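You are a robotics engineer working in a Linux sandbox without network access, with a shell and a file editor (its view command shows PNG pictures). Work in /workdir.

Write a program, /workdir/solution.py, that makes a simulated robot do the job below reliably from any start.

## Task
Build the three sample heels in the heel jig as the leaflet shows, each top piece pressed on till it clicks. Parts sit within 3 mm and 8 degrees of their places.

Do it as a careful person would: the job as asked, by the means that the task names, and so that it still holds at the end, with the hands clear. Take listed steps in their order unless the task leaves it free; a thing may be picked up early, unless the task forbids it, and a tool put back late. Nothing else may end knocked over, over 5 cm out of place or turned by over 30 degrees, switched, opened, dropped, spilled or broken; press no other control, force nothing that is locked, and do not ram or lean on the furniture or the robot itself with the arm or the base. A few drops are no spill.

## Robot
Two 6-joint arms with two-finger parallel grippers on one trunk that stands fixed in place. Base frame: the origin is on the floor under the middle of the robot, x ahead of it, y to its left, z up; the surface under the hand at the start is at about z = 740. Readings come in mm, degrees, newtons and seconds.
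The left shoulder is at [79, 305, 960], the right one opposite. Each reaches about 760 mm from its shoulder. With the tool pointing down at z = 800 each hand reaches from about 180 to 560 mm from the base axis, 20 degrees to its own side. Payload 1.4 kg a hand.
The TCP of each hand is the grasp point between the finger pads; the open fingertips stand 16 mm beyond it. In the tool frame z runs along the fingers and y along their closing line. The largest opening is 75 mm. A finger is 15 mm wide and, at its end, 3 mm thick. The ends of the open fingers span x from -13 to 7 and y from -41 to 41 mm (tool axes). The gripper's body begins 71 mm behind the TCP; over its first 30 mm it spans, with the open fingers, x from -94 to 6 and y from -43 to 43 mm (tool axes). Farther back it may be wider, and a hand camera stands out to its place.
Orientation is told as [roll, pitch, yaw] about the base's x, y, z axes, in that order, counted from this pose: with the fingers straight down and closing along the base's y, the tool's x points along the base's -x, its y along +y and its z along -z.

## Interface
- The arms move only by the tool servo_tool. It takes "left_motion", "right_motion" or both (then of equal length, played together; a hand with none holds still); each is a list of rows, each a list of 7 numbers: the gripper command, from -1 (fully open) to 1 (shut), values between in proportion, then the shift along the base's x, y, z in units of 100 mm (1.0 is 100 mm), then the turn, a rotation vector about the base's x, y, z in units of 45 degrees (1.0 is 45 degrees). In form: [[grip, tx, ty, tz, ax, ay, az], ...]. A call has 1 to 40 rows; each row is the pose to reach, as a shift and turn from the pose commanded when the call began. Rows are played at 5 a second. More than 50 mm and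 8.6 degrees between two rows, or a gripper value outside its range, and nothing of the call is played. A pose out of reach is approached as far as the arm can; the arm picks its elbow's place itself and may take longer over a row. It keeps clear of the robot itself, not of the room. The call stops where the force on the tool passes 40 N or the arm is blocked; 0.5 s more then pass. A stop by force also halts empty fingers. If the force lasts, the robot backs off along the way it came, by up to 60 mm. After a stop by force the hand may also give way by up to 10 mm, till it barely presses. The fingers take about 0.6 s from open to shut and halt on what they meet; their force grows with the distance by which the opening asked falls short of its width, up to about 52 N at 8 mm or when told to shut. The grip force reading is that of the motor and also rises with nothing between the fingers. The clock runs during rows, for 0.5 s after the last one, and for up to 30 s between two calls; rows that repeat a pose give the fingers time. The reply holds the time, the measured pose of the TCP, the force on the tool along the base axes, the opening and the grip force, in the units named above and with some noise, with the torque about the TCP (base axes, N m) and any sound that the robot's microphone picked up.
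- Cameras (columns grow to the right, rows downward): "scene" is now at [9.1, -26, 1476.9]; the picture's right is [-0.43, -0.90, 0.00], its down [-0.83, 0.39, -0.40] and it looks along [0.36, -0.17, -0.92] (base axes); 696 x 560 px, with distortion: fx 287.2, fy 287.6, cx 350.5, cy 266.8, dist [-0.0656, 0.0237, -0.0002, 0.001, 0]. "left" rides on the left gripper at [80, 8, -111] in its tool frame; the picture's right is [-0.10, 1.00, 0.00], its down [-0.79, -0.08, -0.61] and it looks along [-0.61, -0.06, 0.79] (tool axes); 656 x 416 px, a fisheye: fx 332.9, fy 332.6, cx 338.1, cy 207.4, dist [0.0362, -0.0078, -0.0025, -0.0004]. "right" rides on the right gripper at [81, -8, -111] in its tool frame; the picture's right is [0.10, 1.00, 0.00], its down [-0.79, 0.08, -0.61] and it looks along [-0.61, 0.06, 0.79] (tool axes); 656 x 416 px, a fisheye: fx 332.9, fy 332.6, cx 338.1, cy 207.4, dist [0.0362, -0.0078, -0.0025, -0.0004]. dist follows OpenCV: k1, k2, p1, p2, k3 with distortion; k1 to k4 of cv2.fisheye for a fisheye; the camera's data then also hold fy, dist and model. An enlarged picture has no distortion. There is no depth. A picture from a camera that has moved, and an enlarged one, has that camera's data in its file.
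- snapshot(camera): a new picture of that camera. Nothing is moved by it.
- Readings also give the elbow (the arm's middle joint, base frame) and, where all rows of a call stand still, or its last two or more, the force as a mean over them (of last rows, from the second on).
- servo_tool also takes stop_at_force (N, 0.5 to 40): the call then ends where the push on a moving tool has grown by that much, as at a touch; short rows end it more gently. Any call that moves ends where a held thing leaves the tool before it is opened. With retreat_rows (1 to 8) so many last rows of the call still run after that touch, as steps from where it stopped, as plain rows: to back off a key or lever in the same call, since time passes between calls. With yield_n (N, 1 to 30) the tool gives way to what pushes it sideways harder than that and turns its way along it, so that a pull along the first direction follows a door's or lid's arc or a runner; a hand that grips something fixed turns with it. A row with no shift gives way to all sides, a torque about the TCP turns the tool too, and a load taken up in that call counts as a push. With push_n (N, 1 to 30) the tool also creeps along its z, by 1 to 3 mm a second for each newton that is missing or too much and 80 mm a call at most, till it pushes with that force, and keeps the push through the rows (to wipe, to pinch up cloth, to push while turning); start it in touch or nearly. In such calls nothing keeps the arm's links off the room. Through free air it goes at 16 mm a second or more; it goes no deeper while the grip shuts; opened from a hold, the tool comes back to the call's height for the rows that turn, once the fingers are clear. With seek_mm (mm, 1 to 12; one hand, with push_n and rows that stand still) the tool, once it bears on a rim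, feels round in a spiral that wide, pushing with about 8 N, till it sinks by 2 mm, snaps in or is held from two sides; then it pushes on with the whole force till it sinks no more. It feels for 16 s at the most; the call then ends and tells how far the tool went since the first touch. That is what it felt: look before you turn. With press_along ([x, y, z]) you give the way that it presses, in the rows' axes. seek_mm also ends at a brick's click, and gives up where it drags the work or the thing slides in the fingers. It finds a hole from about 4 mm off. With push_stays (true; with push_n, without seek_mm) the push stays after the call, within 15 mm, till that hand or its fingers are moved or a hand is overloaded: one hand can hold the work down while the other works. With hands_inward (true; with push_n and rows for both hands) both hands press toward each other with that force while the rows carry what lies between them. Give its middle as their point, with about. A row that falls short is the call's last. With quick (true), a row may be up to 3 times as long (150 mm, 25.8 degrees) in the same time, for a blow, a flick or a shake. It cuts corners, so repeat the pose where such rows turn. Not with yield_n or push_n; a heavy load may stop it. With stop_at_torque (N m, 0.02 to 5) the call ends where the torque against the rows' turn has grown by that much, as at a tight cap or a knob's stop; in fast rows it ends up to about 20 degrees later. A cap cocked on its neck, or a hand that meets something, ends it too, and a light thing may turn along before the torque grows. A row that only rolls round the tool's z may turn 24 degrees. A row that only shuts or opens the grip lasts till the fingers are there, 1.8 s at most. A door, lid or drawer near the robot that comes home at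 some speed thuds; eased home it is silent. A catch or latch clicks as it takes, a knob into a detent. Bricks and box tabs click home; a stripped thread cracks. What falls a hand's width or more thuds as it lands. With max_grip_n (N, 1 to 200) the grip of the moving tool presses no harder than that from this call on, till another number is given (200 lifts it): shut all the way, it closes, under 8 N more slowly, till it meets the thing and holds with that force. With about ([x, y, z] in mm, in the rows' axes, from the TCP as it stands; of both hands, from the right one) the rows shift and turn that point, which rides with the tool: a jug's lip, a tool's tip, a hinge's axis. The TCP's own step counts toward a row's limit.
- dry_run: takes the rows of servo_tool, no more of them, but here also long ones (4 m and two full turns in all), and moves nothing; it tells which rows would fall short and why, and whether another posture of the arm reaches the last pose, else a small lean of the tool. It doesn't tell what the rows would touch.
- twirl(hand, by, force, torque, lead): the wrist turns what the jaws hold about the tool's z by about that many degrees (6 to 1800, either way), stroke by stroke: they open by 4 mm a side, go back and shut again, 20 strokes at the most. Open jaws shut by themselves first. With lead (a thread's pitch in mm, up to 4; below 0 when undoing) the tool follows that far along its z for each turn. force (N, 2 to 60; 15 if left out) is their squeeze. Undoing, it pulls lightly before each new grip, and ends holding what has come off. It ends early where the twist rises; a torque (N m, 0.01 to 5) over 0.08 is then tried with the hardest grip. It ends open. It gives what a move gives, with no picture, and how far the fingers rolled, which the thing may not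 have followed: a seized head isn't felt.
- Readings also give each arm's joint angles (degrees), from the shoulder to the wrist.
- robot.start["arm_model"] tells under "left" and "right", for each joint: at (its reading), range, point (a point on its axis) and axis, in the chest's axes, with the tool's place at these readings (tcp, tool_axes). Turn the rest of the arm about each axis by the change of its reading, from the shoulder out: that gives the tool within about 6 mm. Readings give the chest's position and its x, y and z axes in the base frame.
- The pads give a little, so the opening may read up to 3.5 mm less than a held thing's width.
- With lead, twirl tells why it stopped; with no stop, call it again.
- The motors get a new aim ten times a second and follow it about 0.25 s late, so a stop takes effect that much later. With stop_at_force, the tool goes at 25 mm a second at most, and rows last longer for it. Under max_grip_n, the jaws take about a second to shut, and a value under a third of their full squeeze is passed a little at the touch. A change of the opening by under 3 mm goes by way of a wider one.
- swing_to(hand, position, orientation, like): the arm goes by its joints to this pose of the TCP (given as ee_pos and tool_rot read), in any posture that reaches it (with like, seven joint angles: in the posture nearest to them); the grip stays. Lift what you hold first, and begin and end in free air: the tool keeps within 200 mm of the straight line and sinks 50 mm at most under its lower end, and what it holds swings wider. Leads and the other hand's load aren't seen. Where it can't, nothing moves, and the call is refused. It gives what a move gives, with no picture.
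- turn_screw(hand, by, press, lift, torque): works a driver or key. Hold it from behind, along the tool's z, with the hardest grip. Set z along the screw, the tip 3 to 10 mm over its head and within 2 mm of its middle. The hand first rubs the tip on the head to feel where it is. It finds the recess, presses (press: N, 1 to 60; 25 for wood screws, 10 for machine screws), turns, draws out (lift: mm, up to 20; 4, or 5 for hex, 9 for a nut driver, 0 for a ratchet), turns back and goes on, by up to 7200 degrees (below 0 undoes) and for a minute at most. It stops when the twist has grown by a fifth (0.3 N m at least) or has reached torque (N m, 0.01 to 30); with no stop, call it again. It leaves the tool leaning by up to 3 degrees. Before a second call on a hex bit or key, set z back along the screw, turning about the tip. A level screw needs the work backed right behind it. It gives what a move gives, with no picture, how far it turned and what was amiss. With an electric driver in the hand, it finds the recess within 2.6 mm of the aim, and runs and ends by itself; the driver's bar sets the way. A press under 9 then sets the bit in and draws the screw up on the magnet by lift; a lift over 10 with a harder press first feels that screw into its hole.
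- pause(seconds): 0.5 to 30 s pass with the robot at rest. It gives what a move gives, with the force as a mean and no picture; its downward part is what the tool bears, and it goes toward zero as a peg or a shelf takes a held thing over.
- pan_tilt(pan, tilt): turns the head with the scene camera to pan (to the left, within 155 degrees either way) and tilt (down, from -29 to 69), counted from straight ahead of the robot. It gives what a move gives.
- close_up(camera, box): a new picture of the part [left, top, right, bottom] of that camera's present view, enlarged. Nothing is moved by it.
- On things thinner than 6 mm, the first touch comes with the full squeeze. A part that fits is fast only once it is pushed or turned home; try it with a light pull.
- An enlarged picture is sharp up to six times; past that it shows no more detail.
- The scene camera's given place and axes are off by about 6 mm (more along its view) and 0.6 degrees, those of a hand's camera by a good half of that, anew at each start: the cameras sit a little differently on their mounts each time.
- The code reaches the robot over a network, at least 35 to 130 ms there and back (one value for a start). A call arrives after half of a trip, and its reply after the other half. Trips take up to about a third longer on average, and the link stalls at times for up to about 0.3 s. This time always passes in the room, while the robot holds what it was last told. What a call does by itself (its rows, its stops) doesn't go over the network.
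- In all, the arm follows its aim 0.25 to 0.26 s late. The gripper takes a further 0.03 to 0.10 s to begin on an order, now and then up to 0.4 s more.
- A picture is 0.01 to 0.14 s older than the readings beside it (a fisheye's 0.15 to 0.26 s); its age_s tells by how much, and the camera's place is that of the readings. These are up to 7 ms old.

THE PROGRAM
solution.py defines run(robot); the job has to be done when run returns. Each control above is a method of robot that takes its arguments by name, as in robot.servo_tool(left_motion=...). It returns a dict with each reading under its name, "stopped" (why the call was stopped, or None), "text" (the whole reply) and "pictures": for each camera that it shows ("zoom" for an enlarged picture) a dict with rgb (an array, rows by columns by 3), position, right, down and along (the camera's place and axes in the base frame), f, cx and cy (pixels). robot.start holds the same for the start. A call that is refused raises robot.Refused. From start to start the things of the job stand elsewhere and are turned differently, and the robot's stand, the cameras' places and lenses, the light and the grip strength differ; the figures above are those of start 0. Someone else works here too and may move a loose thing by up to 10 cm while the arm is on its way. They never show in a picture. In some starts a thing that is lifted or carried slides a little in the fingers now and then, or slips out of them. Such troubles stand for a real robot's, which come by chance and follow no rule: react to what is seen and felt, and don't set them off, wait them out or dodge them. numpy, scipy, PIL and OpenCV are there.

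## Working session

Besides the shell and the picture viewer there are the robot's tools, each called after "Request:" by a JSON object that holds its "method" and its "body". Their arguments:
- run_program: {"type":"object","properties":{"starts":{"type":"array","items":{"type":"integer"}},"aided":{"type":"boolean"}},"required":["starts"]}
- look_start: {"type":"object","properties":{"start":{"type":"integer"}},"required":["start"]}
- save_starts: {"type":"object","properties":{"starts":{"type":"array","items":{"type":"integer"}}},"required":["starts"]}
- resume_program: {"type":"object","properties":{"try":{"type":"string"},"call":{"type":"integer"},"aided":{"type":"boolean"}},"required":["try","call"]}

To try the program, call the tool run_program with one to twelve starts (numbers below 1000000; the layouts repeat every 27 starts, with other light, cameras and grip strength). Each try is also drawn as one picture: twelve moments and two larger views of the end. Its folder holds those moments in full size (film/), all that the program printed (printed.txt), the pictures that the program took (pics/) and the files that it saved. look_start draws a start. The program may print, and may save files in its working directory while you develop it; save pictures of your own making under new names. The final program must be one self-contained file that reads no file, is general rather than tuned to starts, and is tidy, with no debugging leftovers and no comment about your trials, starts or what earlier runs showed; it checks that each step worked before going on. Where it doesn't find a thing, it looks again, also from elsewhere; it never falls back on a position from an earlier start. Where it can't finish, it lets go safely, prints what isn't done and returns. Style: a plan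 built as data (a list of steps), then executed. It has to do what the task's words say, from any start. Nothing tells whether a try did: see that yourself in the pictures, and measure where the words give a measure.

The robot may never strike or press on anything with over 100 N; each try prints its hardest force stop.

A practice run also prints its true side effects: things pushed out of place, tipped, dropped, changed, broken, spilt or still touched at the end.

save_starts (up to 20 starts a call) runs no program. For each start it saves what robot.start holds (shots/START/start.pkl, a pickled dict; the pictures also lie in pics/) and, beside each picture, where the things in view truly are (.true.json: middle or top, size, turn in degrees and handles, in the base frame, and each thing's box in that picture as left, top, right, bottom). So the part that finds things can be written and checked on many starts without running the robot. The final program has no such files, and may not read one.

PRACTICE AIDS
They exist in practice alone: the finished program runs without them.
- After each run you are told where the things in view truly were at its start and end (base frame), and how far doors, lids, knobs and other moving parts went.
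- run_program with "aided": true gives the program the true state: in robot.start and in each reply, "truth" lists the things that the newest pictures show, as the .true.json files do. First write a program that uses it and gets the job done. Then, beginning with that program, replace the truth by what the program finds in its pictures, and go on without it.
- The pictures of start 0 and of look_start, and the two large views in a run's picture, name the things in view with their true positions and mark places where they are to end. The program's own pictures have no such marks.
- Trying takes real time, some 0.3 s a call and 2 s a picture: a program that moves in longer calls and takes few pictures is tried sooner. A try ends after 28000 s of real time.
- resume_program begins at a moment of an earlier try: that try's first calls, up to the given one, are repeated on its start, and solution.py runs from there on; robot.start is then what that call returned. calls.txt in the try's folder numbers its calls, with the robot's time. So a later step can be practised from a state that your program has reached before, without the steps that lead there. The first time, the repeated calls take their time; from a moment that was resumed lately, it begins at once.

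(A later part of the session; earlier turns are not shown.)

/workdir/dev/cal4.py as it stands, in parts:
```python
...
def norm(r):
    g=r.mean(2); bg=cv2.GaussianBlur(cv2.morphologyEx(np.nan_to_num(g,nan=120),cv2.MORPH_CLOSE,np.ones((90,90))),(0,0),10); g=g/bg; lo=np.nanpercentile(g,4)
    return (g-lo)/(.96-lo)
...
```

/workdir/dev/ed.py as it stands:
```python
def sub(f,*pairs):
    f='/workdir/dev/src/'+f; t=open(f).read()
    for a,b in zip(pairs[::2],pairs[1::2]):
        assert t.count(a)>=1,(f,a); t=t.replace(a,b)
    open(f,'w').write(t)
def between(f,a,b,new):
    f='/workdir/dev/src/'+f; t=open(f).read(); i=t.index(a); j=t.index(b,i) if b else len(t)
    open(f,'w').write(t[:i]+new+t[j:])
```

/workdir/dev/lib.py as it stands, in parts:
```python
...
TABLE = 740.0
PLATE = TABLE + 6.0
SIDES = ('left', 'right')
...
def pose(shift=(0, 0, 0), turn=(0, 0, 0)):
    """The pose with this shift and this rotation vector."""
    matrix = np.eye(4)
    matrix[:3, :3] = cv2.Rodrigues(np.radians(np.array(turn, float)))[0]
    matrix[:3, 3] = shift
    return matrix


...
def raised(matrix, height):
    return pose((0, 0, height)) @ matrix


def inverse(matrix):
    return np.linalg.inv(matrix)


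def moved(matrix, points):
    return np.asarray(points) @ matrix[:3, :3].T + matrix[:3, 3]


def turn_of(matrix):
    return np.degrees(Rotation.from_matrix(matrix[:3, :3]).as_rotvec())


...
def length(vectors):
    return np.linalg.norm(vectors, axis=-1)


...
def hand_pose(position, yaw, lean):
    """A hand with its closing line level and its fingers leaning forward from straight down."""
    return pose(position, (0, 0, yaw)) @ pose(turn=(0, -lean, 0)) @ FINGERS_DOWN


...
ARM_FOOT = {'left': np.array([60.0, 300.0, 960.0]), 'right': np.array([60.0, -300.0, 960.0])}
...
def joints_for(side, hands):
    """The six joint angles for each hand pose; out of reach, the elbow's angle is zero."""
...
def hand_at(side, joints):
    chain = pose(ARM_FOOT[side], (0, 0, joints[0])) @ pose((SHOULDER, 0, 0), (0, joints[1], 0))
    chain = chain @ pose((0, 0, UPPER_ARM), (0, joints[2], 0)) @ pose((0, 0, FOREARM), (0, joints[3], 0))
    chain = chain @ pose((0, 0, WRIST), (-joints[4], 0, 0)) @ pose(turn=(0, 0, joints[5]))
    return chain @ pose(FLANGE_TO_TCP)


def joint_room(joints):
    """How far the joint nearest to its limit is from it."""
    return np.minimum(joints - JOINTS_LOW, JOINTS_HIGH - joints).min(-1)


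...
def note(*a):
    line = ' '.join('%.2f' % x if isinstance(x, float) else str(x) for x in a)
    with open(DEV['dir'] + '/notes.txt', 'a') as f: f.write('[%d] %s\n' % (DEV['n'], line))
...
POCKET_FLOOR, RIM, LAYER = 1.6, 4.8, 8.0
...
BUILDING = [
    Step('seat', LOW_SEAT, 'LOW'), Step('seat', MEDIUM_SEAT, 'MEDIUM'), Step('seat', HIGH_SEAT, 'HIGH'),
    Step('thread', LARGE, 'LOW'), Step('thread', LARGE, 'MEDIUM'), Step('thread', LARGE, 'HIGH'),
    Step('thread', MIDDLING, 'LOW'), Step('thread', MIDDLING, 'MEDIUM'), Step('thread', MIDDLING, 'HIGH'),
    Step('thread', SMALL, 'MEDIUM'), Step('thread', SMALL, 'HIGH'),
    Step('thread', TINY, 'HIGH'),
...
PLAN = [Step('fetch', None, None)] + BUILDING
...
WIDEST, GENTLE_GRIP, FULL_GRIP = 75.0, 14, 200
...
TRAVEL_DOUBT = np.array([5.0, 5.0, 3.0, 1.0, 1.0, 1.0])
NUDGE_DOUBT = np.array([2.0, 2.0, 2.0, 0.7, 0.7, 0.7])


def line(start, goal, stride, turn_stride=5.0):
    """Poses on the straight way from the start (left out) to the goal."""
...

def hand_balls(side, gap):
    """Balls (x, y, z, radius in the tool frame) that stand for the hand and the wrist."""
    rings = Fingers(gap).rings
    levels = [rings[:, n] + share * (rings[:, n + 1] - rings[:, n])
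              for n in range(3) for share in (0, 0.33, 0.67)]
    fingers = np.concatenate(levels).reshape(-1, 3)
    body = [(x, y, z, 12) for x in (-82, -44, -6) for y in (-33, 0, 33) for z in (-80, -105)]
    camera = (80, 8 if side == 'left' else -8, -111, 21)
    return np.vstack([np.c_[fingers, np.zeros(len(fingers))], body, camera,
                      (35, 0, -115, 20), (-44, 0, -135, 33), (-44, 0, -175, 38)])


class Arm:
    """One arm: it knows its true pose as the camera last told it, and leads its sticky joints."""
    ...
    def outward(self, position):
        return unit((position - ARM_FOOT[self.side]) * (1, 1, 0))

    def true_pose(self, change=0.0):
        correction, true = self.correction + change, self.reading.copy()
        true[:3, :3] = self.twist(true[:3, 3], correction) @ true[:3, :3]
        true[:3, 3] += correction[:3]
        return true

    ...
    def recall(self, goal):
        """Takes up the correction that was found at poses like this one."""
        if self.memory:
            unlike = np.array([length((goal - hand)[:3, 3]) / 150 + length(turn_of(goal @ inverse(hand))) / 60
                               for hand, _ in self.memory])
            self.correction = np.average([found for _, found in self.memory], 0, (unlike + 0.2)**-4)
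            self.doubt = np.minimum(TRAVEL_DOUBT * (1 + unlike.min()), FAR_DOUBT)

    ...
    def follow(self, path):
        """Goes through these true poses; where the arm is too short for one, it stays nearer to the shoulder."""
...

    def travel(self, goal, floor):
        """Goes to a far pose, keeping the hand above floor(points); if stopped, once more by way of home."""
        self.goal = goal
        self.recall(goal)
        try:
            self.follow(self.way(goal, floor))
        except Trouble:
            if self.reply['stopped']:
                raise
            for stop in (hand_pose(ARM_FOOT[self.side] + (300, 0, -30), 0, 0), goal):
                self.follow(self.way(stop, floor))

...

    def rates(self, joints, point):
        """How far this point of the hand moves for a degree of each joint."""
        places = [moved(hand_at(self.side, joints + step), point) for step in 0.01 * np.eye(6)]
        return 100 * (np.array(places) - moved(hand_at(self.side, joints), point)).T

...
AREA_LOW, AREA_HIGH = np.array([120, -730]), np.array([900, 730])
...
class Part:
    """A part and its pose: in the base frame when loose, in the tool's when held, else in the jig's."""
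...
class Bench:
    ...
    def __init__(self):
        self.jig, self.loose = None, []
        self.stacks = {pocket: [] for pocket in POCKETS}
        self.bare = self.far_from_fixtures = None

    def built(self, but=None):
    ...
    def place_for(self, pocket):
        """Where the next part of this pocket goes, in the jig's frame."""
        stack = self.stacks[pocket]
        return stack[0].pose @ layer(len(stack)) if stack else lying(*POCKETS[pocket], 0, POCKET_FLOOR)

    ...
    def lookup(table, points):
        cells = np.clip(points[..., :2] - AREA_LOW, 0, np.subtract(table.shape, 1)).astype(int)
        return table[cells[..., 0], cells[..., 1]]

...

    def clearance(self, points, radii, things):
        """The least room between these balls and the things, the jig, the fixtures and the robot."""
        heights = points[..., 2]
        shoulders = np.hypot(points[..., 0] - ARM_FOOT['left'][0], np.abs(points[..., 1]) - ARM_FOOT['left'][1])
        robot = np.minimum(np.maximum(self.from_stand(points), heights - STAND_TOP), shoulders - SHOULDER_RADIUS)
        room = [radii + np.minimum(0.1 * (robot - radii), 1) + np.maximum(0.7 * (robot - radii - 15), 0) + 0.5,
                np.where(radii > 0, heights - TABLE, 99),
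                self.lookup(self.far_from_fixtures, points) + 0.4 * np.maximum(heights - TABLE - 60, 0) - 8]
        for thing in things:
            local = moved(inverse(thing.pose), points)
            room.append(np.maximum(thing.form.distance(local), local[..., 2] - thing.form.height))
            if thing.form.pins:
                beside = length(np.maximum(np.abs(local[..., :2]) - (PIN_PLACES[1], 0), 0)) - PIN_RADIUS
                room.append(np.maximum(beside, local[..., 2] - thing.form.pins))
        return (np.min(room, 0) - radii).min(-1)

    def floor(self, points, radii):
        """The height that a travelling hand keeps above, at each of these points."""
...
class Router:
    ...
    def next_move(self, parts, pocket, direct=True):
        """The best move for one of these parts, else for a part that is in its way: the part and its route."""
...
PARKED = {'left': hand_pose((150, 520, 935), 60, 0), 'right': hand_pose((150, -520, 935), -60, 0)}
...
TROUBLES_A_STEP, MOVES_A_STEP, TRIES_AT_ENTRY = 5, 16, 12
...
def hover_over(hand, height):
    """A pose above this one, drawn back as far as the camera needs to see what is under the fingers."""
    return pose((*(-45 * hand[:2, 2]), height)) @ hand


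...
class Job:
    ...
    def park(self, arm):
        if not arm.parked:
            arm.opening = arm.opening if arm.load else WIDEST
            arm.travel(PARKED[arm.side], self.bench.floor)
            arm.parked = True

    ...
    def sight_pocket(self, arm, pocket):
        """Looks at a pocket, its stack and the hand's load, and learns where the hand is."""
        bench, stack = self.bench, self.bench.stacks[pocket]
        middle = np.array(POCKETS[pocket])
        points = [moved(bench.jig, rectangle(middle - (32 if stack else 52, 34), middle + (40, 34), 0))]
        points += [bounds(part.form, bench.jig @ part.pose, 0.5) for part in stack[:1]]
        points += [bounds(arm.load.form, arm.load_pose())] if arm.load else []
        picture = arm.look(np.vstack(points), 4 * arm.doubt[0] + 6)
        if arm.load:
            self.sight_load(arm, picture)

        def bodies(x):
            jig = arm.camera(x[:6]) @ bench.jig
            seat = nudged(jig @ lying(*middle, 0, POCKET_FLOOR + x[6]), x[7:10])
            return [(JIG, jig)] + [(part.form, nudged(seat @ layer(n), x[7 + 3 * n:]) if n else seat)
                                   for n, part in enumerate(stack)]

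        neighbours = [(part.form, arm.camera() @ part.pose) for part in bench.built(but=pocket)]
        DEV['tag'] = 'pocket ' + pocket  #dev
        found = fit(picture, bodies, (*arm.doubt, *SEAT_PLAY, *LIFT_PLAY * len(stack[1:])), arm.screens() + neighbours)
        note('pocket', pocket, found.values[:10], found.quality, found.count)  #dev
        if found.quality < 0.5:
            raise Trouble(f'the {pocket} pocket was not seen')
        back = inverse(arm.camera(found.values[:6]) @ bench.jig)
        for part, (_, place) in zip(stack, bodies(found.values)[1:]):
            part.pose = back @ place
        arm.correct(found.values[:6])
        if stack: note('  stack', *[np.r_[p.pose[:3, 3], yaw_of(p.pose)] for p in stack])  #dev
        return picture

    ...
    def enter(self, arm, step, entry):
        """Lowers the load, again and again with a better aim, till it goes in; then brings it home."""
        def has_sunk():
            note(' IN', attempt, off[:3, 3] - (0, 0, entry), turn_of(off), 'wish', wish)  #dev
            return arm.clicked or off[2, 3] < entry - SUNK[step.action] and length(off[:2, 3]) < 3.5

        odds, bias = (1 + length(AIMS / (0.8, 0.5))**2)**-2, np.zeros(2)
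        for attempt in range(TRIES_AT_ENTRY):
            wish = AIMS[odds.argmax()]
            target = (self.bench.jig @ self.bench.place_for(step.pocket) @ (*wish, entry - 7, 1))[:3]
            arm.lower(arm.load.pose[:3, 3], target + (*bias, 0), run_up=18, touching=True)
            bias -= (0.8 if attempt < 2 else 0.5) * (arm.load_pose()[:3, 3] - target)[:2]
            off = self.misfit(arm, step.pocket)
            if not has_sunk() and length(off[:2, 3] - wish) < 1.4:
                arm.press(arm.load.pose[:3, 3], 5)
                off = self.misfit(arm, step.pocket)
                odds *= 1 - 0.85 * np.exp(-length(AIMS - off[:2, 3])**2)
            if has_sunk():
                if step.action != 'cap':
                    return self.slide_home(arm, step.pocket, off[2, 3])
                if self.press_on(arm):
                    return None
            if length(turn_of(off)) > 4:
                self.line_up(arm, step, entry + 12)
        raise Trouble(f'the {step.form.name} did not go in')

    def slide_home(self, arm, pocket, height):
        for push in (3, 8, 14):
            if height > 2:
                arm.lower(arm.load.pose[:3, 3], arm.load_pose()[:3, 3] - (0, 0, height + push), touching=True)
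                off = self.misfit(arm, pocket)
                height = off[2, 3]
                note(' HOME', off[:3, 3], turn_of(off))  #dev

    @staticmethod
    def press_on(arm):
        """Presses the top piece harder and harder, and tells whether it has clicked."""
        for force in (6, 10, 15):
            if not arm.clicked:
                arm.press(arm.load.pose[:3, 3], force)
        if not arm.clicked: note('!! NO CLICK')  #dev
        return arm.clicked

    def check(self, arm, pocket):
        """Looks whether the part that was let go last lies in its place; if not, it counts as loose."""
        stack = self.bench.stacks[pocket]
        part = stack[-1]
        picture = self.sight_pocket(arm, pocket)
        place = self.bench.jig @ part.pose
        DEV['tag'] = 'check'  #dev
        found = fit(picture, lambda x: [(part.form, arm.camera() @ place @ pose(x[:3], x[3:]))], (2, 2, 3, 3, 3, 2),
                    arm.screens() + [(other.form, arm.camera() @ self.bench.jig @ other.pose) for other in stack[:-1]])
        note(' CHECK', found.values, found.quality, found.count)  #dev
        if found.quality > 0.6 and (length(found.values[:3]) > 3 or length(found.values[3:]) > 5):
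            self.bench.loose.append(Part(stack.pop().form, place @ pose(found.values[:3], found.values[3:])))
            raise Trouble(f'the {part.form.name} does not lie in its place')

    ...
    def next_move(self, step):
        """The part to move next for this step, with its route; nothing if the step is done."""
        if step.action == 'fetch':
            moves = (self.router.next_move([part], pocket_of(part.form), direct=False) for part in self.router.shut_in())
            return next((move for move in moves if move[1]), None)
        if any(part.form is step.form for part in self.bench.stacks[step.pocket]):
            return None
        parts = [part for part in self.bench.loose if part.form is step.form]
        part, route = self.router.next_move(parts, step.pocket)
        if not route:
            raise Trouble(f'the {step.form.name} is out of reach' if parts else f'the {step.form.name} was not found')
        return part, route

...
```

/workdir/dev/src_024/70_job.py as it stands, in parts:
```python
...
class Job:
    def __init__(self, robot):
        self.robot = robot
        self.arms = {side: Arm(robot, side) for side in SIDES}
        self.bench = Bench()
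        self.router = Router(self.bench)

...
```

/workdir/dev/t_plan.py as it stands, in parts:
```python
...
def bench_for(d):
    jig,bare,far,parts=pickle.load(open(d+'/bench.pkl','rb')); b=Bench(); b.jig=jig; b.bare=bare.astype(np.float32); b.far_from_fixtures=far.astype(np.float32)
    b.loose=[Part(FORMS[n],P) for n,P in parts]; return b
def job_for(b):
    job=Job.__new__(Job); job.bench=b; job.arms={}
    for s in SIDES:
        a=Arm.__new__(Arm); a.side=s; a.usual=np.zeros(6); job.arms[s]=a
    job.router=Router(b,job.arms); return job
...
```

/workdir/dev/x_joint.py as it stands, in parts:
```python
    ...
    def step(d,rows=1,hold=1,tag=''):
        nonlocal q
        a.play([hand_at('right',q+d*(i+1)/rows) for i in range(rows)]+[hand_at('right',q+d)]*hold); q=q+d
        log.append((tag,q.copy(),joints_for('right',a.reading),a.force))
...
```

View /tmp/s.png

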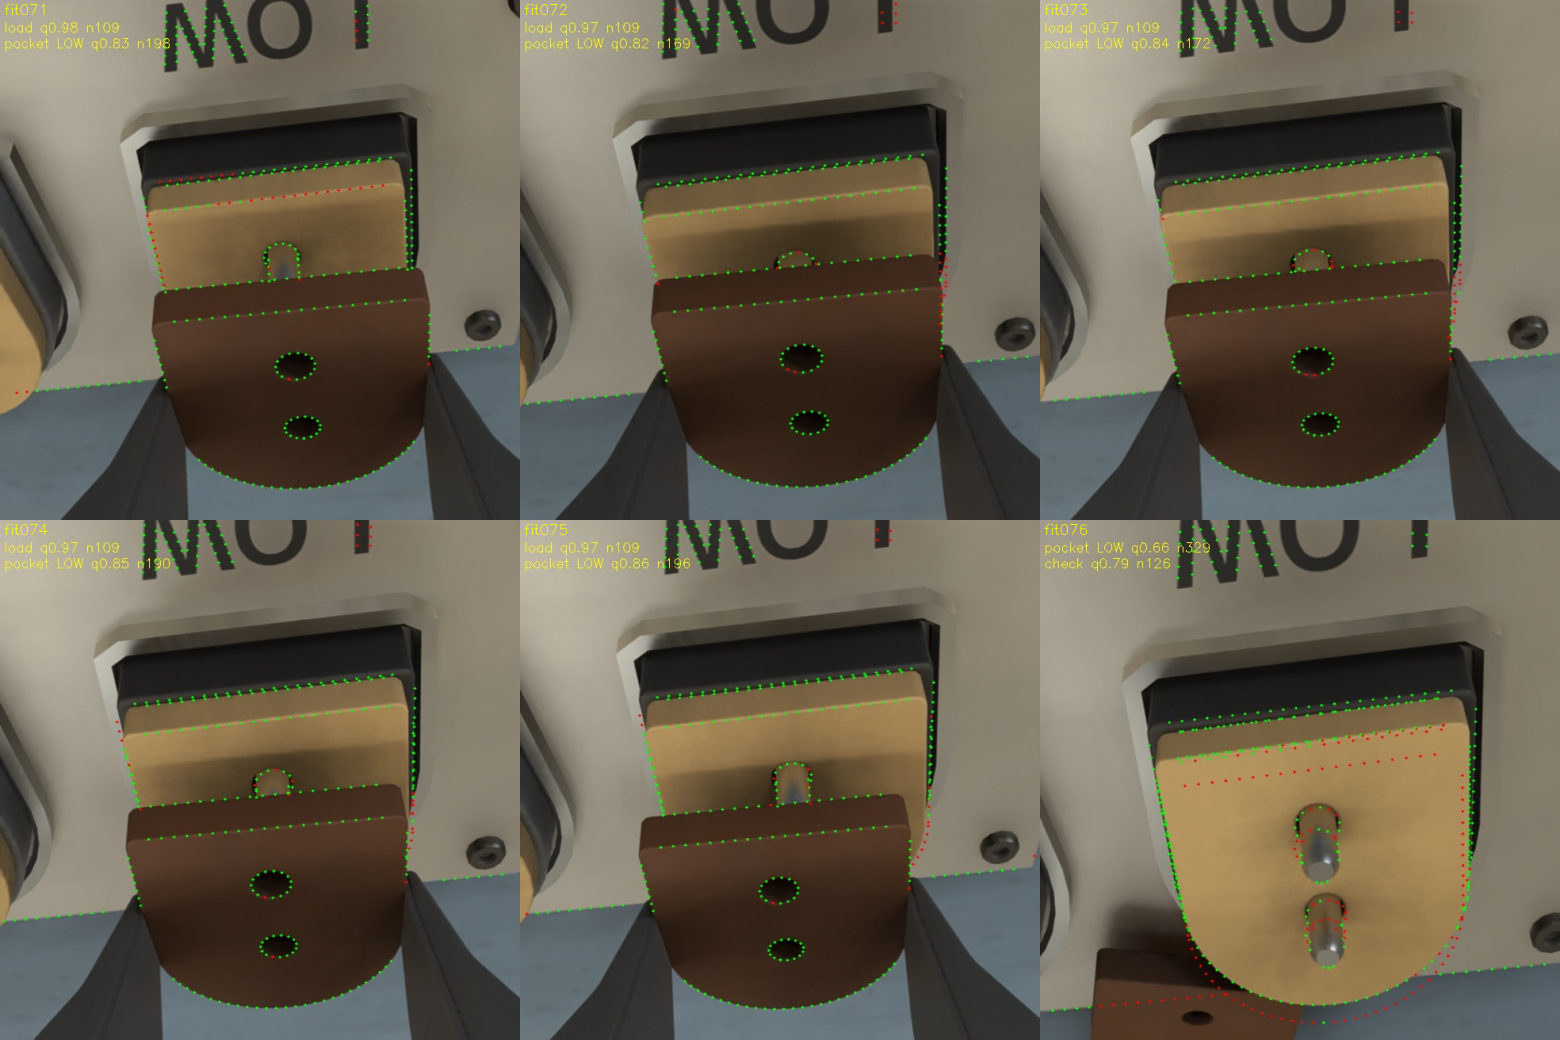

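```bash
cd /workdir/dev && cat > t_home.py <<'E'
import re,glob,sys,numpy as np
PINS={'LOW':36,'MEDIUM':44,'HIGH':52}
rows={'seat':[],'thread':[]}
def nums(s): return [float(x) for x in re.findall(r'-?\d+\.?\d*(?:e-?\d+)?',s)]
for d in sorted(sum((glob.glob('../runs/%s_start*'%p) for p in sys.argv[1:]),[])):
    cur=None
    for l in open(d+'/notes.txt'):
        l=l.split('] ',1)[1]
        if l.startswith('== STEP'):
            w=l.split(); w=[x for x in w if x!='HOOK']; act,pk=w[2],w[3]
            n={'large':0,'middling':1,'small':2,'tiny':3}.get(w[4],0)
            cur=dict(d=d[8:],act=act,entry=PINS.get(pk,0)-14.05-8*n if act=='thread' else 4.8,ins=[],home=[],check=None)
            if act in rows: rows[act].append(cur)
        elif l.startswith(' IN '): cur['ins'].append(nums(l)[1:4])
        elif l.startswith(' HOME'): cur['home'].append(nums(l)[:3])
        elif l.startswith(' CHECK'): cur['check']=nums(l)
for act,rs in rows.items():
    rs=[r for r in rs if r['ins']]
    print(act,len(rs))
    f=sorted((r['home'][0][2]-r['entry'],r['d'],r['entry'],r['ins'][-1][2],[h[2] for h in r['home']]) for r in rs if r['home'])
    for x in f[-7:]: print('  first HOME - entry',x)
    print('  last IN z pct',np.percentile([r['ins'][-1][2] for r in rs],[0,5,25,50,75,95,100]).round(1))
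    print('  final z pct',np.percentile([r['home'][-1][2] if r['home'] else r['ins'][-1][2]+r['entry'] for r in rs],[0,5,25,50,75,95,99,100]).round(1))
    c=[r['check'] for r in rs if r['check']]
    print('  check len',np.percentile([np.linalg.norm(x[:3]) for x in c],[50,90,99,100]).round(1),'turn',np.percentile([np.linalg.norm(x[3:6]) for x in c],[50,90,99,100]).round(1),'q',np.percentile([x[6] for x in c],[0,1,5,50]).round(2))
E
python3 t_home.py 024 025 026 027
```

```text
seat 70
  first HOME - entry (-4.92, '025_start9', 4.8, -2.24, [-0.12])
  first HOME - entry (-4.31, '025_start13', 4.8, -2.69, [0.49])
  last IN z pct [-6.1 -5.6 -5.1 -4.7 -4.2 -3.1 -2.2]
  final z pct [-1.3 -0.8 -0.3  0.1  0.5  1.5  2.   2.5]
  check len [0.3 0.8 1.4 1.4] turn [0.2 1.7 2.1 2.4] q [0.69 0.74 0.8  0.9 ]
thread 212
  first HOME - entry (-11.120000000000003, '026_start7', 13.950000000000003, -5.12, [2.83, 2.43, 1.93])
  first HOME - entry (-11.020000000000003, '027_start27', 13.950000000000003, -8.33, [2.93, 1.88])
  first HOME - entry (-10.92, '027_start19', 13.95, -10.27, [3.03, 2.85, 2.59])
  first HOME - entry (-8.399999999999999, '027_start16', 13.95, -8.42, [5.55, 5.5, 6.24])
  first HOME - entry (-7.14, '027_start16', 13.95, -6.39, [6.81, 6.71, 6.4])
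  first HOME - entry (-6.409999999999999, '027_start16', 13.95, -4.91, [7.54, 7.18, 6.76])
  first HOME - entry (-2.799999999999999, '027_start16', 13.95, -3.1, [11.15, 11.76, 12.11])
  last IN z pct [-17.  -13.   -7.9  -6.6  -5.4  -3.6  20.6]
  final z pct [-6.2 -0.6  0.1  0.5  0.9  1.8  8.1 42.6]
  check len [0.2 0.4 4.3 6.5] turn [0.2 0.5 1.5 2.1] q [0.75 0.76 0.8  0.88]
```

```bash
cd /workdir/dev && cp -r src src_027 && cp lib.py lib_027.py && python3 - <<'E'
from ed import *
between('40_arm.py','    def travel(self, goal, floor):','    def rates(','''    def travel(self, goal, bench):
        """Goes to a far pose, clear of all that is on the bench; if out of reach that way, by way of home."""
        self.goal = goal
        self.recall(goal)
        try:
            self.follow(self.way(goal, bench))
        except Trouble:
            if self.reply['stopped']:
                raise
            for stop in (hand_pose(ARM_FOOT[self.side] + (300, 0, -30), 0, 0), goal):
                self.follow(self.way(stop, bench))

    def way(self, goal, bench):
        """Straight up, across by the joints, and straight down; drawn in as far as the fixtures call for."""
        balls = hand_balls(self.side, WIDEST)
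        if self.load:
            balls = np.vstack([balls, np.pad(moved(self.load.pose, self.load.form.outline), ((0, 0), (0, 1)))])
        centres, radii = balls[:, :3], balls[:, 3]

        def shortfall(hand):
            points = moved(hand, centres)
            return max(0.0, (bench.floor(points, radii) + radii - points[:, 2]).max())

        def overreach(hand):
            points = moved(hand, centres) - PULLS[:, None, None] * self.outward(hand[:3, 3])
            return PULLS[np.minimum((bench.from_fixtures(points) - radii).min(1), BERTH).argmax()]

        start = self.true_pose()
        first, last = (raised(hand, shortfall(hand)) for hand in (start, goal))
        ends = joints_for(self.side, np.array([first, last]))
        count = int(max(np.abs(ends[1] - ends[0]).max() / 5, length((goal - start)[:3, 3]) / 30)) + 2
        path = [hand_at(self.side, joints) for joints in np.linspace(*ends, count)]
        for hand in path:
            hand[0, 3] = min(hand[0, 3], max(start[0, 3], goal[0, 3], 520))
        pulls = eased([overreach(hand) for hand in path], 15)
        path = [pose(-pull * self.outward(hand[:3, 3])) @ hand for hand, pull in zip(path, pulls)]
        path = line(path[0], first, 25)[::-1] + path + line(path[-1], last, 25)
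        path = [raised(hand, lift) for hand, lift in zip(path, eased([shortfall(hand) for hand in path], 12))]
        return line(start, path[0], 15) + path + line(path[-1], goal, 15)

''')
sub('40_arm.py','''NUDGE_DOUBT = np.array([2.0, 2.0, 2.0, 0.7, 0.7, 0.7])
''','''NUDGE_DOUBT = np.array([2.0, 2.0, 2.0, 0.7, 0.7, 0.7])
# The room that a travelling hand leaves to the leaflet and the bin, and by how much it may be drawn in for that.
BERTH, PULLS = 45.0, np.arange(0, 200, 10)
''','''def hand_balls(side, gap):''','''def eased(needs, slope):
    """The least values that meet these needs and change by no more than the slope from one to the next."""
    steps = np.arange(len(needs))
    return (np.array(needs) - slope * np.abs(steps[:, None] - steps)).max(1)


def hand_balls(side, gap):''','(-44, 0, -175, 38)])','(-44, 0, -175, 38), (-44, 0, -235, 38)])')
sub('50_bench.py','''        self.bare = self.far_from_fixtures = None
''','''        self.bare = self.far_from_fixtures = np.full(AREA_HIGH - AREA_LOW, 999.0)
''','''    def clearance(self, points, radii, things):''','''    def from_fixtures(self, points):
        """How far the points are from the bin and from the leaflet, which leans back."""
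        lean = 0.4 * np.maximum(points[..., 2:] - TABLE - 60, 0)
        return self.lookup(self.far_from_fixtures, points - lean * (1, 0, 0))

    def clearance(self, points, radii, things):''','''                np.where(radii > 0, heights - TABLE, 99),
                self.lookup(self.far_from_fixtures, points) + 0.4 * np.maximum(heights - TABLE - 60, 0) - 8]''','''                np.where(radii > 0, heights - TABLE, 99), self.from_fixtures(points) - 8]''')
sub('70_job.py','self.bench.floor)','self.bench)',
'(32 if stack else 52, 34)','(52, 34)',
'''                if step.action != 'cap':
                    return self.slide_home(arm, step.pocket, off[2, 3])
                if self.press_on(arm):
                    return None
''','''                if self.press_on(arm) if step.action == 'cap' else self.slide_home(arm, step.pocket, off[2, 3], entry):
                    return
''',
'''    def slide_home(self, arm, pocket, height):
''','''    def slide_home(self, arm, pocket, height, entry):
        """Lowers a load that seems to have gone in, and tells whether it has gone on down."""
''',
'''                note(' HOME', off[:3, 3], turn_of(off))  #dev
''','''                note(' HOME', off[:3, 3], turn_of(off))  #dev
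                if height > max(entry - 7, 3):
                    note('!! NOT IN')  #dev
                    return False
        return True
''',
'(length(found.values[:3]) > 3 or length(found.values[3:]) > 5)','(length(found.values[:3]) > 3.5 or length(found.values[3:]) > 6)',
'''        part, route = self.router.next_move(parts, step.pocket)
''','''        astray = [part for part in parts if part.pose[2, 3] > PLATE]
        part, route = self.router.next_move(astray or parts, step.pocket)
''')
E
python3 build.py && cat build.py && cat > t_way.py <<'E'
import sys,importlib,pickle,numpy as np,os,time
import lib, lib_027 as old
from t_plan import bench_for, job_for
from lib import *
def travels(b):
    """(side,start,goal,load,bench state) along the plan"""
    job=job_for(b); at={s:PARKED[s] for s in SIDES}; out=[]
    def go(side,goal,load):
        out.append((side,at[side],goal,load,[(p.form.name,p.pose) for p in b.loose],{k:[(p.form.name,p.pose) for p in v] for k,v in b.stacks.items()})); at[side]=goal
    for st in PLAN:
        for k in range(MOVES_A_STEP):
            try: m=job.next_move(st)
            except Trouble: return out
            if not m: break
            q,ro=m; s=ro.side; o=[x for x in SIDES if x!=s][0]
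            if at[o] is not PARKED[o]: go(o,PARKED[o],None)
            go(s,hover_over(q.pose@ro.grasp.pose,max(55,q.form.top+30)),None); at[s]=q.pose@ro.grasp.pose
            if ro.hooked:
                q.pose=ro.spot; at[s]=raised(q.pose@ro.grasp.pose,30); go(s,PARKED[s],None); continue
            b.loose.remove(q); load=(q.form.name,inverse(ro.grasp.pose))
            if ro.spot is None:
                stack=b.stacks[st.pocket]; P=b.jig@b.place_for(st.pocket)
                entry=stack[0].form.pins+(stack[0].pose-b.place_for(st.pocket))[2,3] if stack else RIM
                go(s,hover_over(raised(P,entry+12)@ro.grasp.pose,16),load); stack.append(Part(q.form,b.place_for(st.pocket)))
                at[s]=raised(P@ro.grasp.pose,max(entry,q.form.top)+12)
            else:
                go(s,hover_over(ro.spot@ro.grasp.pose,35),load); q.pose=ro.spot; b.loose.append(q); at[s]=raised(ro.spot@ro.grasp.pose,q.form.top+15)
    return out
FORMS={s.form.name:s.form for s in BUILDING}
for d in sys.argv[1:]:
    b=bench_for(d); cache='/tmp/trav_%s.pkl'%d.split('/')[-1]
    if not os.path.exists(cache): pickle.dump(travels(bench_for(d)),open(cache,'wb'))
    res={'old':[],'new':[]}
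    for side,start,goal,load,loose,stacks in pickle.load(open(cache,'rb')):
        b.loose=[Part(FORMS[n],P) for n,P in loose]; b.stacks={k:[Part(FORMS[n],P) for n,P in v] for k,v in stacks.items()}
        for name,M in (('old',old),('new',lib)):
            a=M.Arm.__new__(M.Arm); a.side=side; a.reading=start; a.correction=np.zeros(6); a.load=load and Part(FORMS[load[0]],load[1])
            path=a.way(goal,b.floor if M is old else b); balls=hand_balls(side,WIDEST)
            room=[(b.from_fixtures(moved(h,balls[:,:3]))-balls[:,3]).min() for h in path]
            J=joints_for(side,np.array(path)); jr=joint_room(J)
            res[name].append((min(room),min(room[0],room[-1]),jr.min(),len(path),np.abs(np.diff(J,axis=0)).max()))
    o,n=np.array(res['old']),np.array(res['new'])
    print(d[-11:],len(o),'room old',np.sort(o[:,0])[:3].round(),'new',np.sort(n[:,0])[:3].round(),'ends',np.sort(n[:,1])[:3].round(),'joint',np.sort(o[:,2])[:2].round(),np.sort(n[:,2])[:2].round(),'len',o[:,3].sum(),n[:,3].sum(),'step',o[:,4].max().round(),n[:,4].max().round(),flush=True)
E
(python3 t_way.py ../runs/027_start{15,19,16,18,7} ../runs/026_start{12,8,10,11,14} > /tmp/w1.txt 2>&1 &) ; python3 t_way.py ../runs/025_start{5,2,3,6,9,13} ../runs/024_start{0,1,4,17}; cat /tmp/w1.txt
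```

```text
1627 lines
import sys, glob, re, os
os.chdir(os.path.dirname(os.path.abspath(__file__)))
def build(final=False, extra=None, upto='99'):
    out=[]
    for f in sorted(glob.glob('src/*.py')):
        if os.path.basename(f)[:2]>upto: continue
        t=open(f).read()
        if final:
            t=re.sub(r'(?ms)^ *#dev\{.*?#dev\}\n','',t)
            t=''.join(l for l in t.splitlines(True) if not l.rstrip().endswith('#dev'))
        out.append(t.strip('\n')+'\n')
    if extra: out.append(open(extra).read())
    return re.sub(r'\n{4,}','\n\n\n','\n\n'.join(out))
if __name__=='__main__':
    a=sys.argv[1:]
    t=build(final='final' in a, extra=next((x for x in a if x.endswith('.py')),None))
    open('lib.py','w').write(build())
    if 'lib' not in a: open('../solution.py','w').write(t)
    compile(t,'solution.py','exec'); print(len(t.splitlines()),'lines')
/025_start5 63 room old [23. 26. 30.] new [23. 30. 30.] ends [23. 30. 30.] joint [2. 7.] [2. 7.] len 1443.0 1568.0 step 10.0 11.0
/025_start2 61 room old [20. 31. 48.] new [20. 31. 48.] ends [20. 31. 48.] joint [6. 8.] [6. 8.] len 1501.0 1620.0 step 6.0 7.0
/025_start3 50 room old [30. 36. 39.] new [30. 36. 39.] ends [30. 36. 39.] joint [7. 8.] [7. 8.] len 1095.0 1193.0 step 6.0 6.0
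/025_start6 59 room old [25. 29. 53.] new [25. 29. 53.] ends [25. 29. 53.] joint [13. 19.] [13. 19.] len 1353.0 1462.0 step 9.0 10.0
/025_start9 62 room old [54. 64. 81.] new [54. 64. 81.] ends [54. 64. 81.] joint [20. 22.] [20. 22.] len 1444.0 1563.0 step 9.0 9.0
025_start13 62 room old [43. 70. 98.] new [43. 70. 98.] ends [ 43.  70. 108.] joint [11. 16.] [11. 16.] len 1423.0 1542.0 step 8.0 8.0
/024_start0 60 room old [39. 46. 48.] new [39. 48. 48.] ends [39. 48. 54.] joint [11. 12.] [11. 12.] len 1362.0 1477.0 step 7.0 7.0
/024_start1 51 room old [43. 48. 48.] new [43. 48. 48.] ends [43. 48. 50.] joint [16. 16.] [16. 16.] len 1146.0 1246.0 step 10.0 10.0
/024_start4 64 room old [ 0. 42. 50.] new [41. 44. 50.] ends [41. 44. 50.] joint [1. 1.] [1. 1.] len 1436.0 1558.0 step 7.0 9.0
024_start17 69 room old [51. 66. 78.] new [51. 66. 78.] ends [51. 66. 78.] joint [ 9. 10.] [ 9. 10.] len 1586.0 1715.0 step 9.0 9.0
027_start15 55 room old [-12.   0.  25.] new [25. 30. 36.] ends [25. 30. 36.] joint [2. 4.] [2. 4.] len 1249.0 1355.0 step 6.0 9.0
027_start19 56 room old [26. 37. 42.] new [24. 37. 42.] ends [24. 37. 42.] joint [18. 19.] [18. 19.] len 1338.0 1449.0 step 9.0 9.0
027_start16 60 room old [57. 59. 59.] new [57. 59. 59.] ends [57. 59. 59.] joint [17. 19.] [17. 19.] len 1347.0 1457.0 step 10.0 10.0
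027_start18 61 room old [71. 74. 85.] new [71. 74. 85.] ends [71. 74. 85.] joint [18. 20.] [18. 20.] len 1365.0 1482.0 step 8.0 8.0
/027_start7 58 room old [32. 59. 63.] new [32. 59. 63.] ends [32. 59. 63.] joint [23. 23.] [23. 23.] len 1362.0 1470.0 step 6.0 6.0
026_start12 66 room old [35. 39. 69.] new [35. 39. 69.] ends [35. 39. 69.] joint [ 7. 17.] [ 7. 17.] len 1568.0 1696.0 step 6.0 9.0
/026_start8 60 room old [29. 46. 61.] new [29. 46. 61.] ends [29. 46. 61.] joint [8. 8.] [8. 8.] len 1393.0 1505.0 step 8.0 8.0
026_start10 64 room old [32. 40. 46.] new [32. 40. 46.] ends [32. 40. 46.] joint [8. 8.] [8. 8.] len 1487.0 1610.0 step 9.0 9.0
026_start11 62 room old [37. 49. 51.] new [37. 49. 51.] ends [37. 49. 51.] joint [12. 15.] [12. 15.] len 1442.0 1560.0 step 7.0 7.0
026_start14 58 room old [ 78.  79. 111.] new [ 78.  79. 111.] ends [ 79.  86. 111.] joint [17. 19.] [17. 19.] len 1320.0 1431.0 step 9.0 9.0
```

```bash
cd /workdir/dev && python3 build.py && grep -n "NOT IN\|def overreach\|def from_fixtures\|astray" ../solution.py && diff <(cat src_027/*.py) <(cat src/*.py) | grep -c '^[<>]'
```

```text
1627 lines
854:        def overreach(hand):
1037:    def from_fixtures(self, points):
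1503:                    note('!! NOT IN')  #dev
1556:        astray = [part for part in parts if part.pose[2, 3] > PLATE]
1557:        part, route = self.router.next_move(astray or parts, step.pocket)
81
```

Request:
{"method": "run_program", "body": {"starts": [15,16,42,43,31,39]}}

```text
start 15: the program ran to its end; ended at 954 s after 470 calls; force stops 0; side effects: none; picture: runs/028_start15/film.png
truly, at the start (base frame, mm): low heel seat middle [246.0, 82.0, 758.0], turned -134.0 degrees; large lift middle [276.0, 274.0, 744.0], turned -58.0 degrees; middling lift middle [414.0, 454.0, 744.0], turned 86.0 degrees; medium heel seat middle [573.0, -259.0, 762.0], turned -3.0 degrees; large lift middle [284.0, -141.0, 744.0], turned -98.0 degrees; middling lift middle [332.0, 371.0, 744.0], turned 64.0 degrees; small lift middle [392.0, 545.0, 744.0], turned -130.0 degrees; high heel seat middle [333.0, -323.0, 766.0], turned 1.0 degrees; large lift middle [403.0, 286.0, 744.0], turned -17.0 degrees; middling lift middle [431.0, -314.0, 744.0], turned 101.0 degrees; small lift middle [233.0, -58.0, 744.0], turned 159.0 degrees; tiny lift middle [593.0, 388.0, 744.0], turned 140.0 degrees; top piece middle [207.0, -334.0, 744.0], turned 151.0 degrees; top piece middle [468.0, -206.0, 744.0], turned 146.0 degrees; top piece middle [517.0, 236.0, 744.0], turned 123.0 degrees
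truly, at the end (base frame, mm): low heel seat middle [423.0, 145.0, 766.0], turned -90.0 degrees; large lift middle [423.0, 60.0, 767.0], turned -90.0 degrees; middling lift middle [422.0, 60.0, 775.0], turned -90.0 degrees; medium heel seat middle [424.0, 60.0, 770.0], turned -90.0 degrees; large lift middle [422.0, -26.0, 767.0], turned -90.0 degrees; middling lift middle [422.0, 145.0, 775.0], turned -92.0 degrees; small lift middle [421.0, 60.0, 783.0], turned -90.0 degrees; high heel seat middle [423.0, -25.0, 774.0], turned -90.0 degrees; large lift middle [422.0, 145.0, 767.0], turned -90.0 degrees; middling lift middle [422.0, -26.0, 775.0], turned -90.0 degrees; small lift middle [421.0, -26.0, 783.0], turned -90.0 degrees; tiny lift middle [420.0, -26.0, 791.0], turned -90.0 degrees; top piece middle [420.0, 145.0, 784.0], turned -90.0 degrees; top piece middle [420.0, 60.0, 792.0], turned -90.0 degrees; top piece middle [419.0, -25.0, 800.0], turned -89.0 degrees
Trouble: the medium heel seat is held too low.
Trouble: the medium heel seat is not where it was.
The three heels are built.

start 16: the program ran to its end; ended at 922 s after 472 calls; force stops 0; side effects: none; picture: runs/028_start16/film.png
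truly, at the start (base frame, mm): low heel seat middle [292.0, 106.0, 758.0], turned 19.0 degrees; large lift middle [574.0, 137.0, 744.0], turned -8.0 degrees; middling lift middle [519.0, 286.0, 744.0], turned -86.0 degrees; medium heel seat middle [599.0, -157.0, 762.0], turned -101.0 degrees; large lift middle [421.0, -401.0, 744.0], turned 16.0 degrees; middling lift middle [383.0, 142.0, 744.0], turned 60.0 degrees; small lift middle [346.0, 364.0, 744.0], turned 152.0 degrees; high heel seat middle [581.0, -18.0, 766.0], turned -26.0 degrees; large lift middle [337.0, -154.0, 744.0], turned 62.0 degrees; middling lift middle [440.0, -503.0, 744.0], turned -159.0 degrees; small lift middle [323.0, -484.0, 744.0], turned 139.0 degrees; tiny lift middle [659.0, 151.0, 744.0], turned -112.0 degrees; top piece middle [316.0, -351.0, 744.0], turned -10.0 degrees; top piece middle [556.0, -302.0, 744.0], turned -139.0 degrees; top piece middle [310.0, 18.0, 744.0], turned -179.0 degrees
truly, at the end (base frame, mm): low heel seat middle [473.0, -5.0, 766.0], turned -90.0 degrees; large lift middle [473.0, -175.0, 767.0], turned -91.0 degrees; middling lift middle [472.0, -5.0, 775.0], turned -90.0 degrees; medium heel seat middle [473.0, -90.0, 770.0], turned -90.0 degrees; large lift middle [473.0, -90.0, 767.0], turned -90.0 degrees; middling lift middle [471.0, -175.0, 775.0], turned -91.0 degrees; small lift middle [471.0, -175.0, 783.0], turned -91.0 degrees; high heel seat middle [473.0, -175.0, 774.0], turned -91.0 degrees; large lift middle [473.0, -5.0, 767.0], turned -90.0 degrees; middling lift middle [472.0, -90.0, 775.0], turned -90.0 degrees; small lift middle [471.0, -90.0, 783.0], turned -89.0 degrees; tiny lift middle [470.0, -175.0, 791.0], turned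 -91.0 degrees; top piece middle [471.0, -5.0, 784.0], turned -90.0 degrees; top piece middle [470.0, -90.0, 792.0], turned -90.0 degrees; top piece middle [469.0, -175.0, 800.0], turned -90.0 degrees
The three heels are built.

start 42: the program ran to its end; ended at 985 s after 489 calls; force stops 0; side effects: none; picture: runs/028_start42/film.png
truly, at the start (base frame, mm): low heel seat middle [246.0, 82.0, 758.0], turned -134.0 degrees; large lift middle [276.0, 274.0, 744.0], turned -58.0 degrees; middling lift middle [414.0, 454.0, 744.0], turned 86.0 degrees; medium heel seat middle [573.0, -259.0, 762.0], turned -3.0 degrees; large lift middle [284.0, -141.0, 744.0], turned -98.0 degrees; middling lift middle [332.0, 371.0, 744.0], turned 64.0 degrees; small lift middle [392.0, 545.0, 744.0], turned -130.0 degrees; high heel seat middle [333.0, -323.0, 766.0], turned 1.0 degrees; large lift middle [403.0, 286.0, 744.0], turned -17.0 degrees; middling lift middle [431.0, -314.0, 744.0], turned 101.0 degrees; small lift middle [233.0, -58.0, 744.0], turned 159.0 degrees; tiny lift middle [593.0, 388.0, 744.0], turned 140.0 degrees; top piece middle [207.0, -334.0, 744.0], turned 151.0 degrees; top piece middle [468.0, -206.0, 744.0], turned 146.0 degrees; top piece middle [517.0, 236.0, 744.0], turned 123.0 degrees; leaflet middle [700.0, 74.0, 873.0], turned -83.0 degrees
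truly, at the end (base frame, mm): low heel seat middle [423.0, 144.0, 766.0], turned -90.0 degrees; large lift middle [423.0, 60.0, 767.0], turned -91.0 degrees; middling lift middle [422.0, 60.0, 775.0], turned -91.0 degrees; medium heel seat middle [423.0, 60.0, 770.0], turned -90.0 degrees; large lift middle [423.0, -25.0, 767.0], turned -91.0 degrees; middling lift middle [422.0, 144.0, 775.0], turned -90.0 degrees; small lift middle [421.0, 60.0, 783.0], turned -91.0 degrees; high heel seat middle [423.0, -25.0, 774.0], turned -91.0 degrees; large lift middle [423.0, 144.0, 767.0], turned -90.0 degrees; middling lift middle [422.0, -25.0, 775.0], turned -91.0 degrees; small lift middle [421.0, -26.0, 783.0], turned -91.0 degrees; tiny lift middle [420.0, -26.0, 791.0], turned -90.0 degrees; top piece middle [421.0, 144.0, 784.0], turned -91.0 degrees; top piece middle [420.0, 60.0, 792.0], turned -90.0 degrees; top piece middle [419.0, -25.0, 800.0], turned -90.0 degrees
Trouble: the MEDIUM pocket was not seen.
The three heels are built.

start 43: the program ran to its end; ended at 939 s after 482 calls; force stops 0; side effects: none; picture: runs/028_start43/film.png
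truly, at the start (base frame, mm): low heel seat middle [292.0, 106.0, 758.0], turned 19.0 degrees; large lift middle [574.0, 137.0, 744.0], turned -8.0 degrees; middling lift middle [519.0, 286.0, 744.0], turned -86.0 degrees; medium heel seat middle [599.0, -157.0, 762.0], turned -101.0 degrees; large lift middle [421.0, -401.0, 744.0], turned 16.0 degrees; middling lift middle [383.0, 142.0, 744.0], turned 60.0 degrees; small lift middle [346.0, 364.0, 744.0], turned 152.0 degrees; high heel seat middle [581.0, -18.0, 766.0], turned -26.0 degrees; large lift middle [337.0, -154.0, 744.0], turned 62.0 degrees; middling lift middle [440.0, -503.0, 744.0], turned -159.0 degrees; small lift middle [323.0, -484.0, 744.0], turned 139.0 degrees; tiny lift middle [659.0, 151.0, 744.0], turned -112.0 degrees; top piece middle [316.0, -351.0, 744.0], turned -10.0 degrees; top piece middle [556.0, -302.0, 744.0], turned -139.0 degrees; top piece middle [310.0, 18.0, 744.0], turned -179.0 degrees
truly, at the end (base frame, mm): low heel seat middle [473.0, -5.0, 766.0], turned -90.0 degrees; large lift middle [473.0, -175.0, 767.0], turned -91.0 degrees; middling lift middle [471.0, -5.0, 775.0], turned -89.0 degrees; medium heel seat middle [474.0, -89.0, 770.0], turned -90.0 degrees; large lift middle [473.0, -89.0, 767.0], turned -90.0 degrees; middling lift middle [472.0, -175.0, 775.0], turned -91.0 degrees; small lift middle [470.0, -175.0, 783.0], turned -91.0 degrees; high heel seat middle [473.0, -175.0, 774.0], turned -91.0 degrees; large lift middle [473.0, -5.0, 767.0], turned -90.0 degrees; middling lift middle [472.0, -89.0, 775.0], turned -90.0 degrees; small lift middle [471.0, -89.0, 783.0], turned -90.0 degrees; tiny lift middle [470.0, -175.0, 791.0], turned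 -91.0 degrees; top piece middle [471.0, -5.0, 784.0], turned -89.0 degrees; top piece middle [470.0, -89.0, 792.0], turned -90.0 degrees; top piece middle [469.0, -175.0, 800.0], turned -91.0 degrees
The three heels are built.

start 31: the program ran to its end; ended at 958 s after 501 calls; force stops 0; side effects: none; picture: runs/028_start31/film.png
truly, at the start (base frame, mm): low heel seat middle [390.0, 447.0, 758.0], turned 156.0 degrees; large lift middle [384.0, -77.0, 744.0], turned -163.0 degrees; middling lift middle [546.0, 158.0, 744.0], turned 156.0 degrees; medium heel seat middle [567.0, -509.0, 762.0], turned 130.0 degrees; large lift middle [550.0, -363.0, 744.0], turned 73.0 degrees; middling lift middle [635.0, 190.0, 744.0], turned -41.0 degrees; small lift middle [403.0, 77.0, 744.0], turned -54.0 degrees; high heel seat middle [643.0, -142.0, 766.0], turned 93.0 degrees; large lift middle [305.0, 156.0, 744.0], turned -59.0 degrees; middling lift middle [749.0, -304.0, 744.0], turned -147.0 degrees; small lift middle [566.0, -255.0, 744.0], turned -167.0 degrees; tiny lift middle [466.0, 268.0, 744.0], turned -172.0 degrees; top piece middle [371.0, -356.0, 744.0], turned 129.0 degrees; top piece middle [430.0, -257.0, 744.0], turned -48.0 degrees; top piece middle [371.0, 294.0, 744.0], turned 121.0 degrees
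truly, at the end (base frame, mm): low heel seat middle [522.0, 45.0, 766.0], turned -90.0 degrees; large lift middle [522.0, 44.0, 767.0], turned -90.0 degrees; middling lift middle [521.0, 44.0, 775.0], turned -90.0 degrees; medium heel seat middle [524.0, -39.0, 770.0], turned -90.0 degrees; large lift middle [522.0, -125.0, 767.0], turned -90.0 degrees; middling lift middle [522.0, -39.0, 775.0], turned -90.0 degrees; small lift middle [521.0, -40.0, 783.0], turned -90.0 degrees; high heel seat middle [523.0, -125.0, 774.0], turned -91.0 degrees; large lift middle [523.0, -39.0, 767.0], turned -90.0 degrees; middling lift middle [521.0, -125.0, 775.0], turned -91.0 degrees; small lift middle [520.0, -125.0, 783.0], turned -91.0 degrees; tiny lift middle [519.0, -125.0, 791.0], turned -91.0 degrees; top piece middle [520.0, 45.0, 784.0], turned -90.0 degrees; top piece middle [520.0, -39.0, 792.0], turned -90.0 degrees; top piece middle [518.0, -125.0, 800.0], turned -90.0 degrees
Trouble: the right arm was stopped (stopped in row 10 (right hand): the held thing left the tool).
The three heels are built.

start 39: the program ran to its end; ended at 997 s after 489 calls; force stops 0; side effects: none; picture: runs/028_start39/film.png
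truly, at the start (base frame, mm): low heel seat middle [494.0, 139.0, 758.0], turned 38.0 degrees; large lift middle [293.0, -11.0, 744.0], turned -136.0 degrees; middling lift middle [378.0, 143.0, 744.0], turned -23.0 degrees; medium heel seat middle [532.0, -151.0, 762.0], turned 94.0 degrees; large lift middle [236.0, -311.0, 744.0], turned 146.0 degrees; middling lift middle [216.0, 197.0, 744.0], turned 135.0 degrees; small lift middle [360.0, 310.0, 744.0], turned 145.0 degrees; high heel seat middle [259.0, -117.0, 766.0], turned 133.0 degrees; large lift middle [207.0, 109.0, 744.0], turned -79.0 degrees; middling lift middle [620.0, -484.0, 744.0], turned -60.0 degrees; small lift middle [382.0, -280.0, 744.0], turned 80.0 degrees; tiny lift middle [386.0, 224.0, 744.0], turned -126.0 degrees; top piece middle [588.0, -224.0, 744.0], turned 79.0 degrees; top piece middle [440.0, -396.0, 744.0], turned 171.0 degrees; top piece middle [518.0, 297.0, 744.0], turned 122.0 degrees
truly, at the end (base frame, mm): low heel seat middle [424.0, -4.0, 766.0], turned -90.0 degrees; large lift middle [423.0, -5.0, 767.0], turned -90.0 degrees; middling lift middle [422.0, -4.0, 775.0], turned -90.0 degrees; medium heel seat middle [423.0, -90.0, 770.0], turned -90.0 degrees; large lift middle [422.0, -90.0, 767.0], turned -90.0 degrees; middling lift middle [422.0, -176.0, 775.0], turned -91.0 degrees; small lift middle [421.0, -176.0, 783.0], turned -91.0 degrees; high heel seat middle [423.0, -175.0, 774.0], turned -90.0 degrees; large lift middle [422.0, -176.0, 767.0], turned -91.0 degrees; middling lift middle [421.0, -90.0, 775.0], turned -89.0 degrees; small lift middle [420.0, -90.0, 783.0], turned -89.0 degrees; tiny lift middle [419.0, -176.0, 791.0], turned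 -90.0 degrees; top piece middle [421.0, -4.0, 784.0], turned -90.0 degrees; top piece middle [419.0, -90.0, 792.0], turned -89.0 degrees; top piece middle [419.0, -175.0, 800.0], turned -90.0 degrees
Trouble: the fingers did not close on the tiny lift.
The three heels are built.
```

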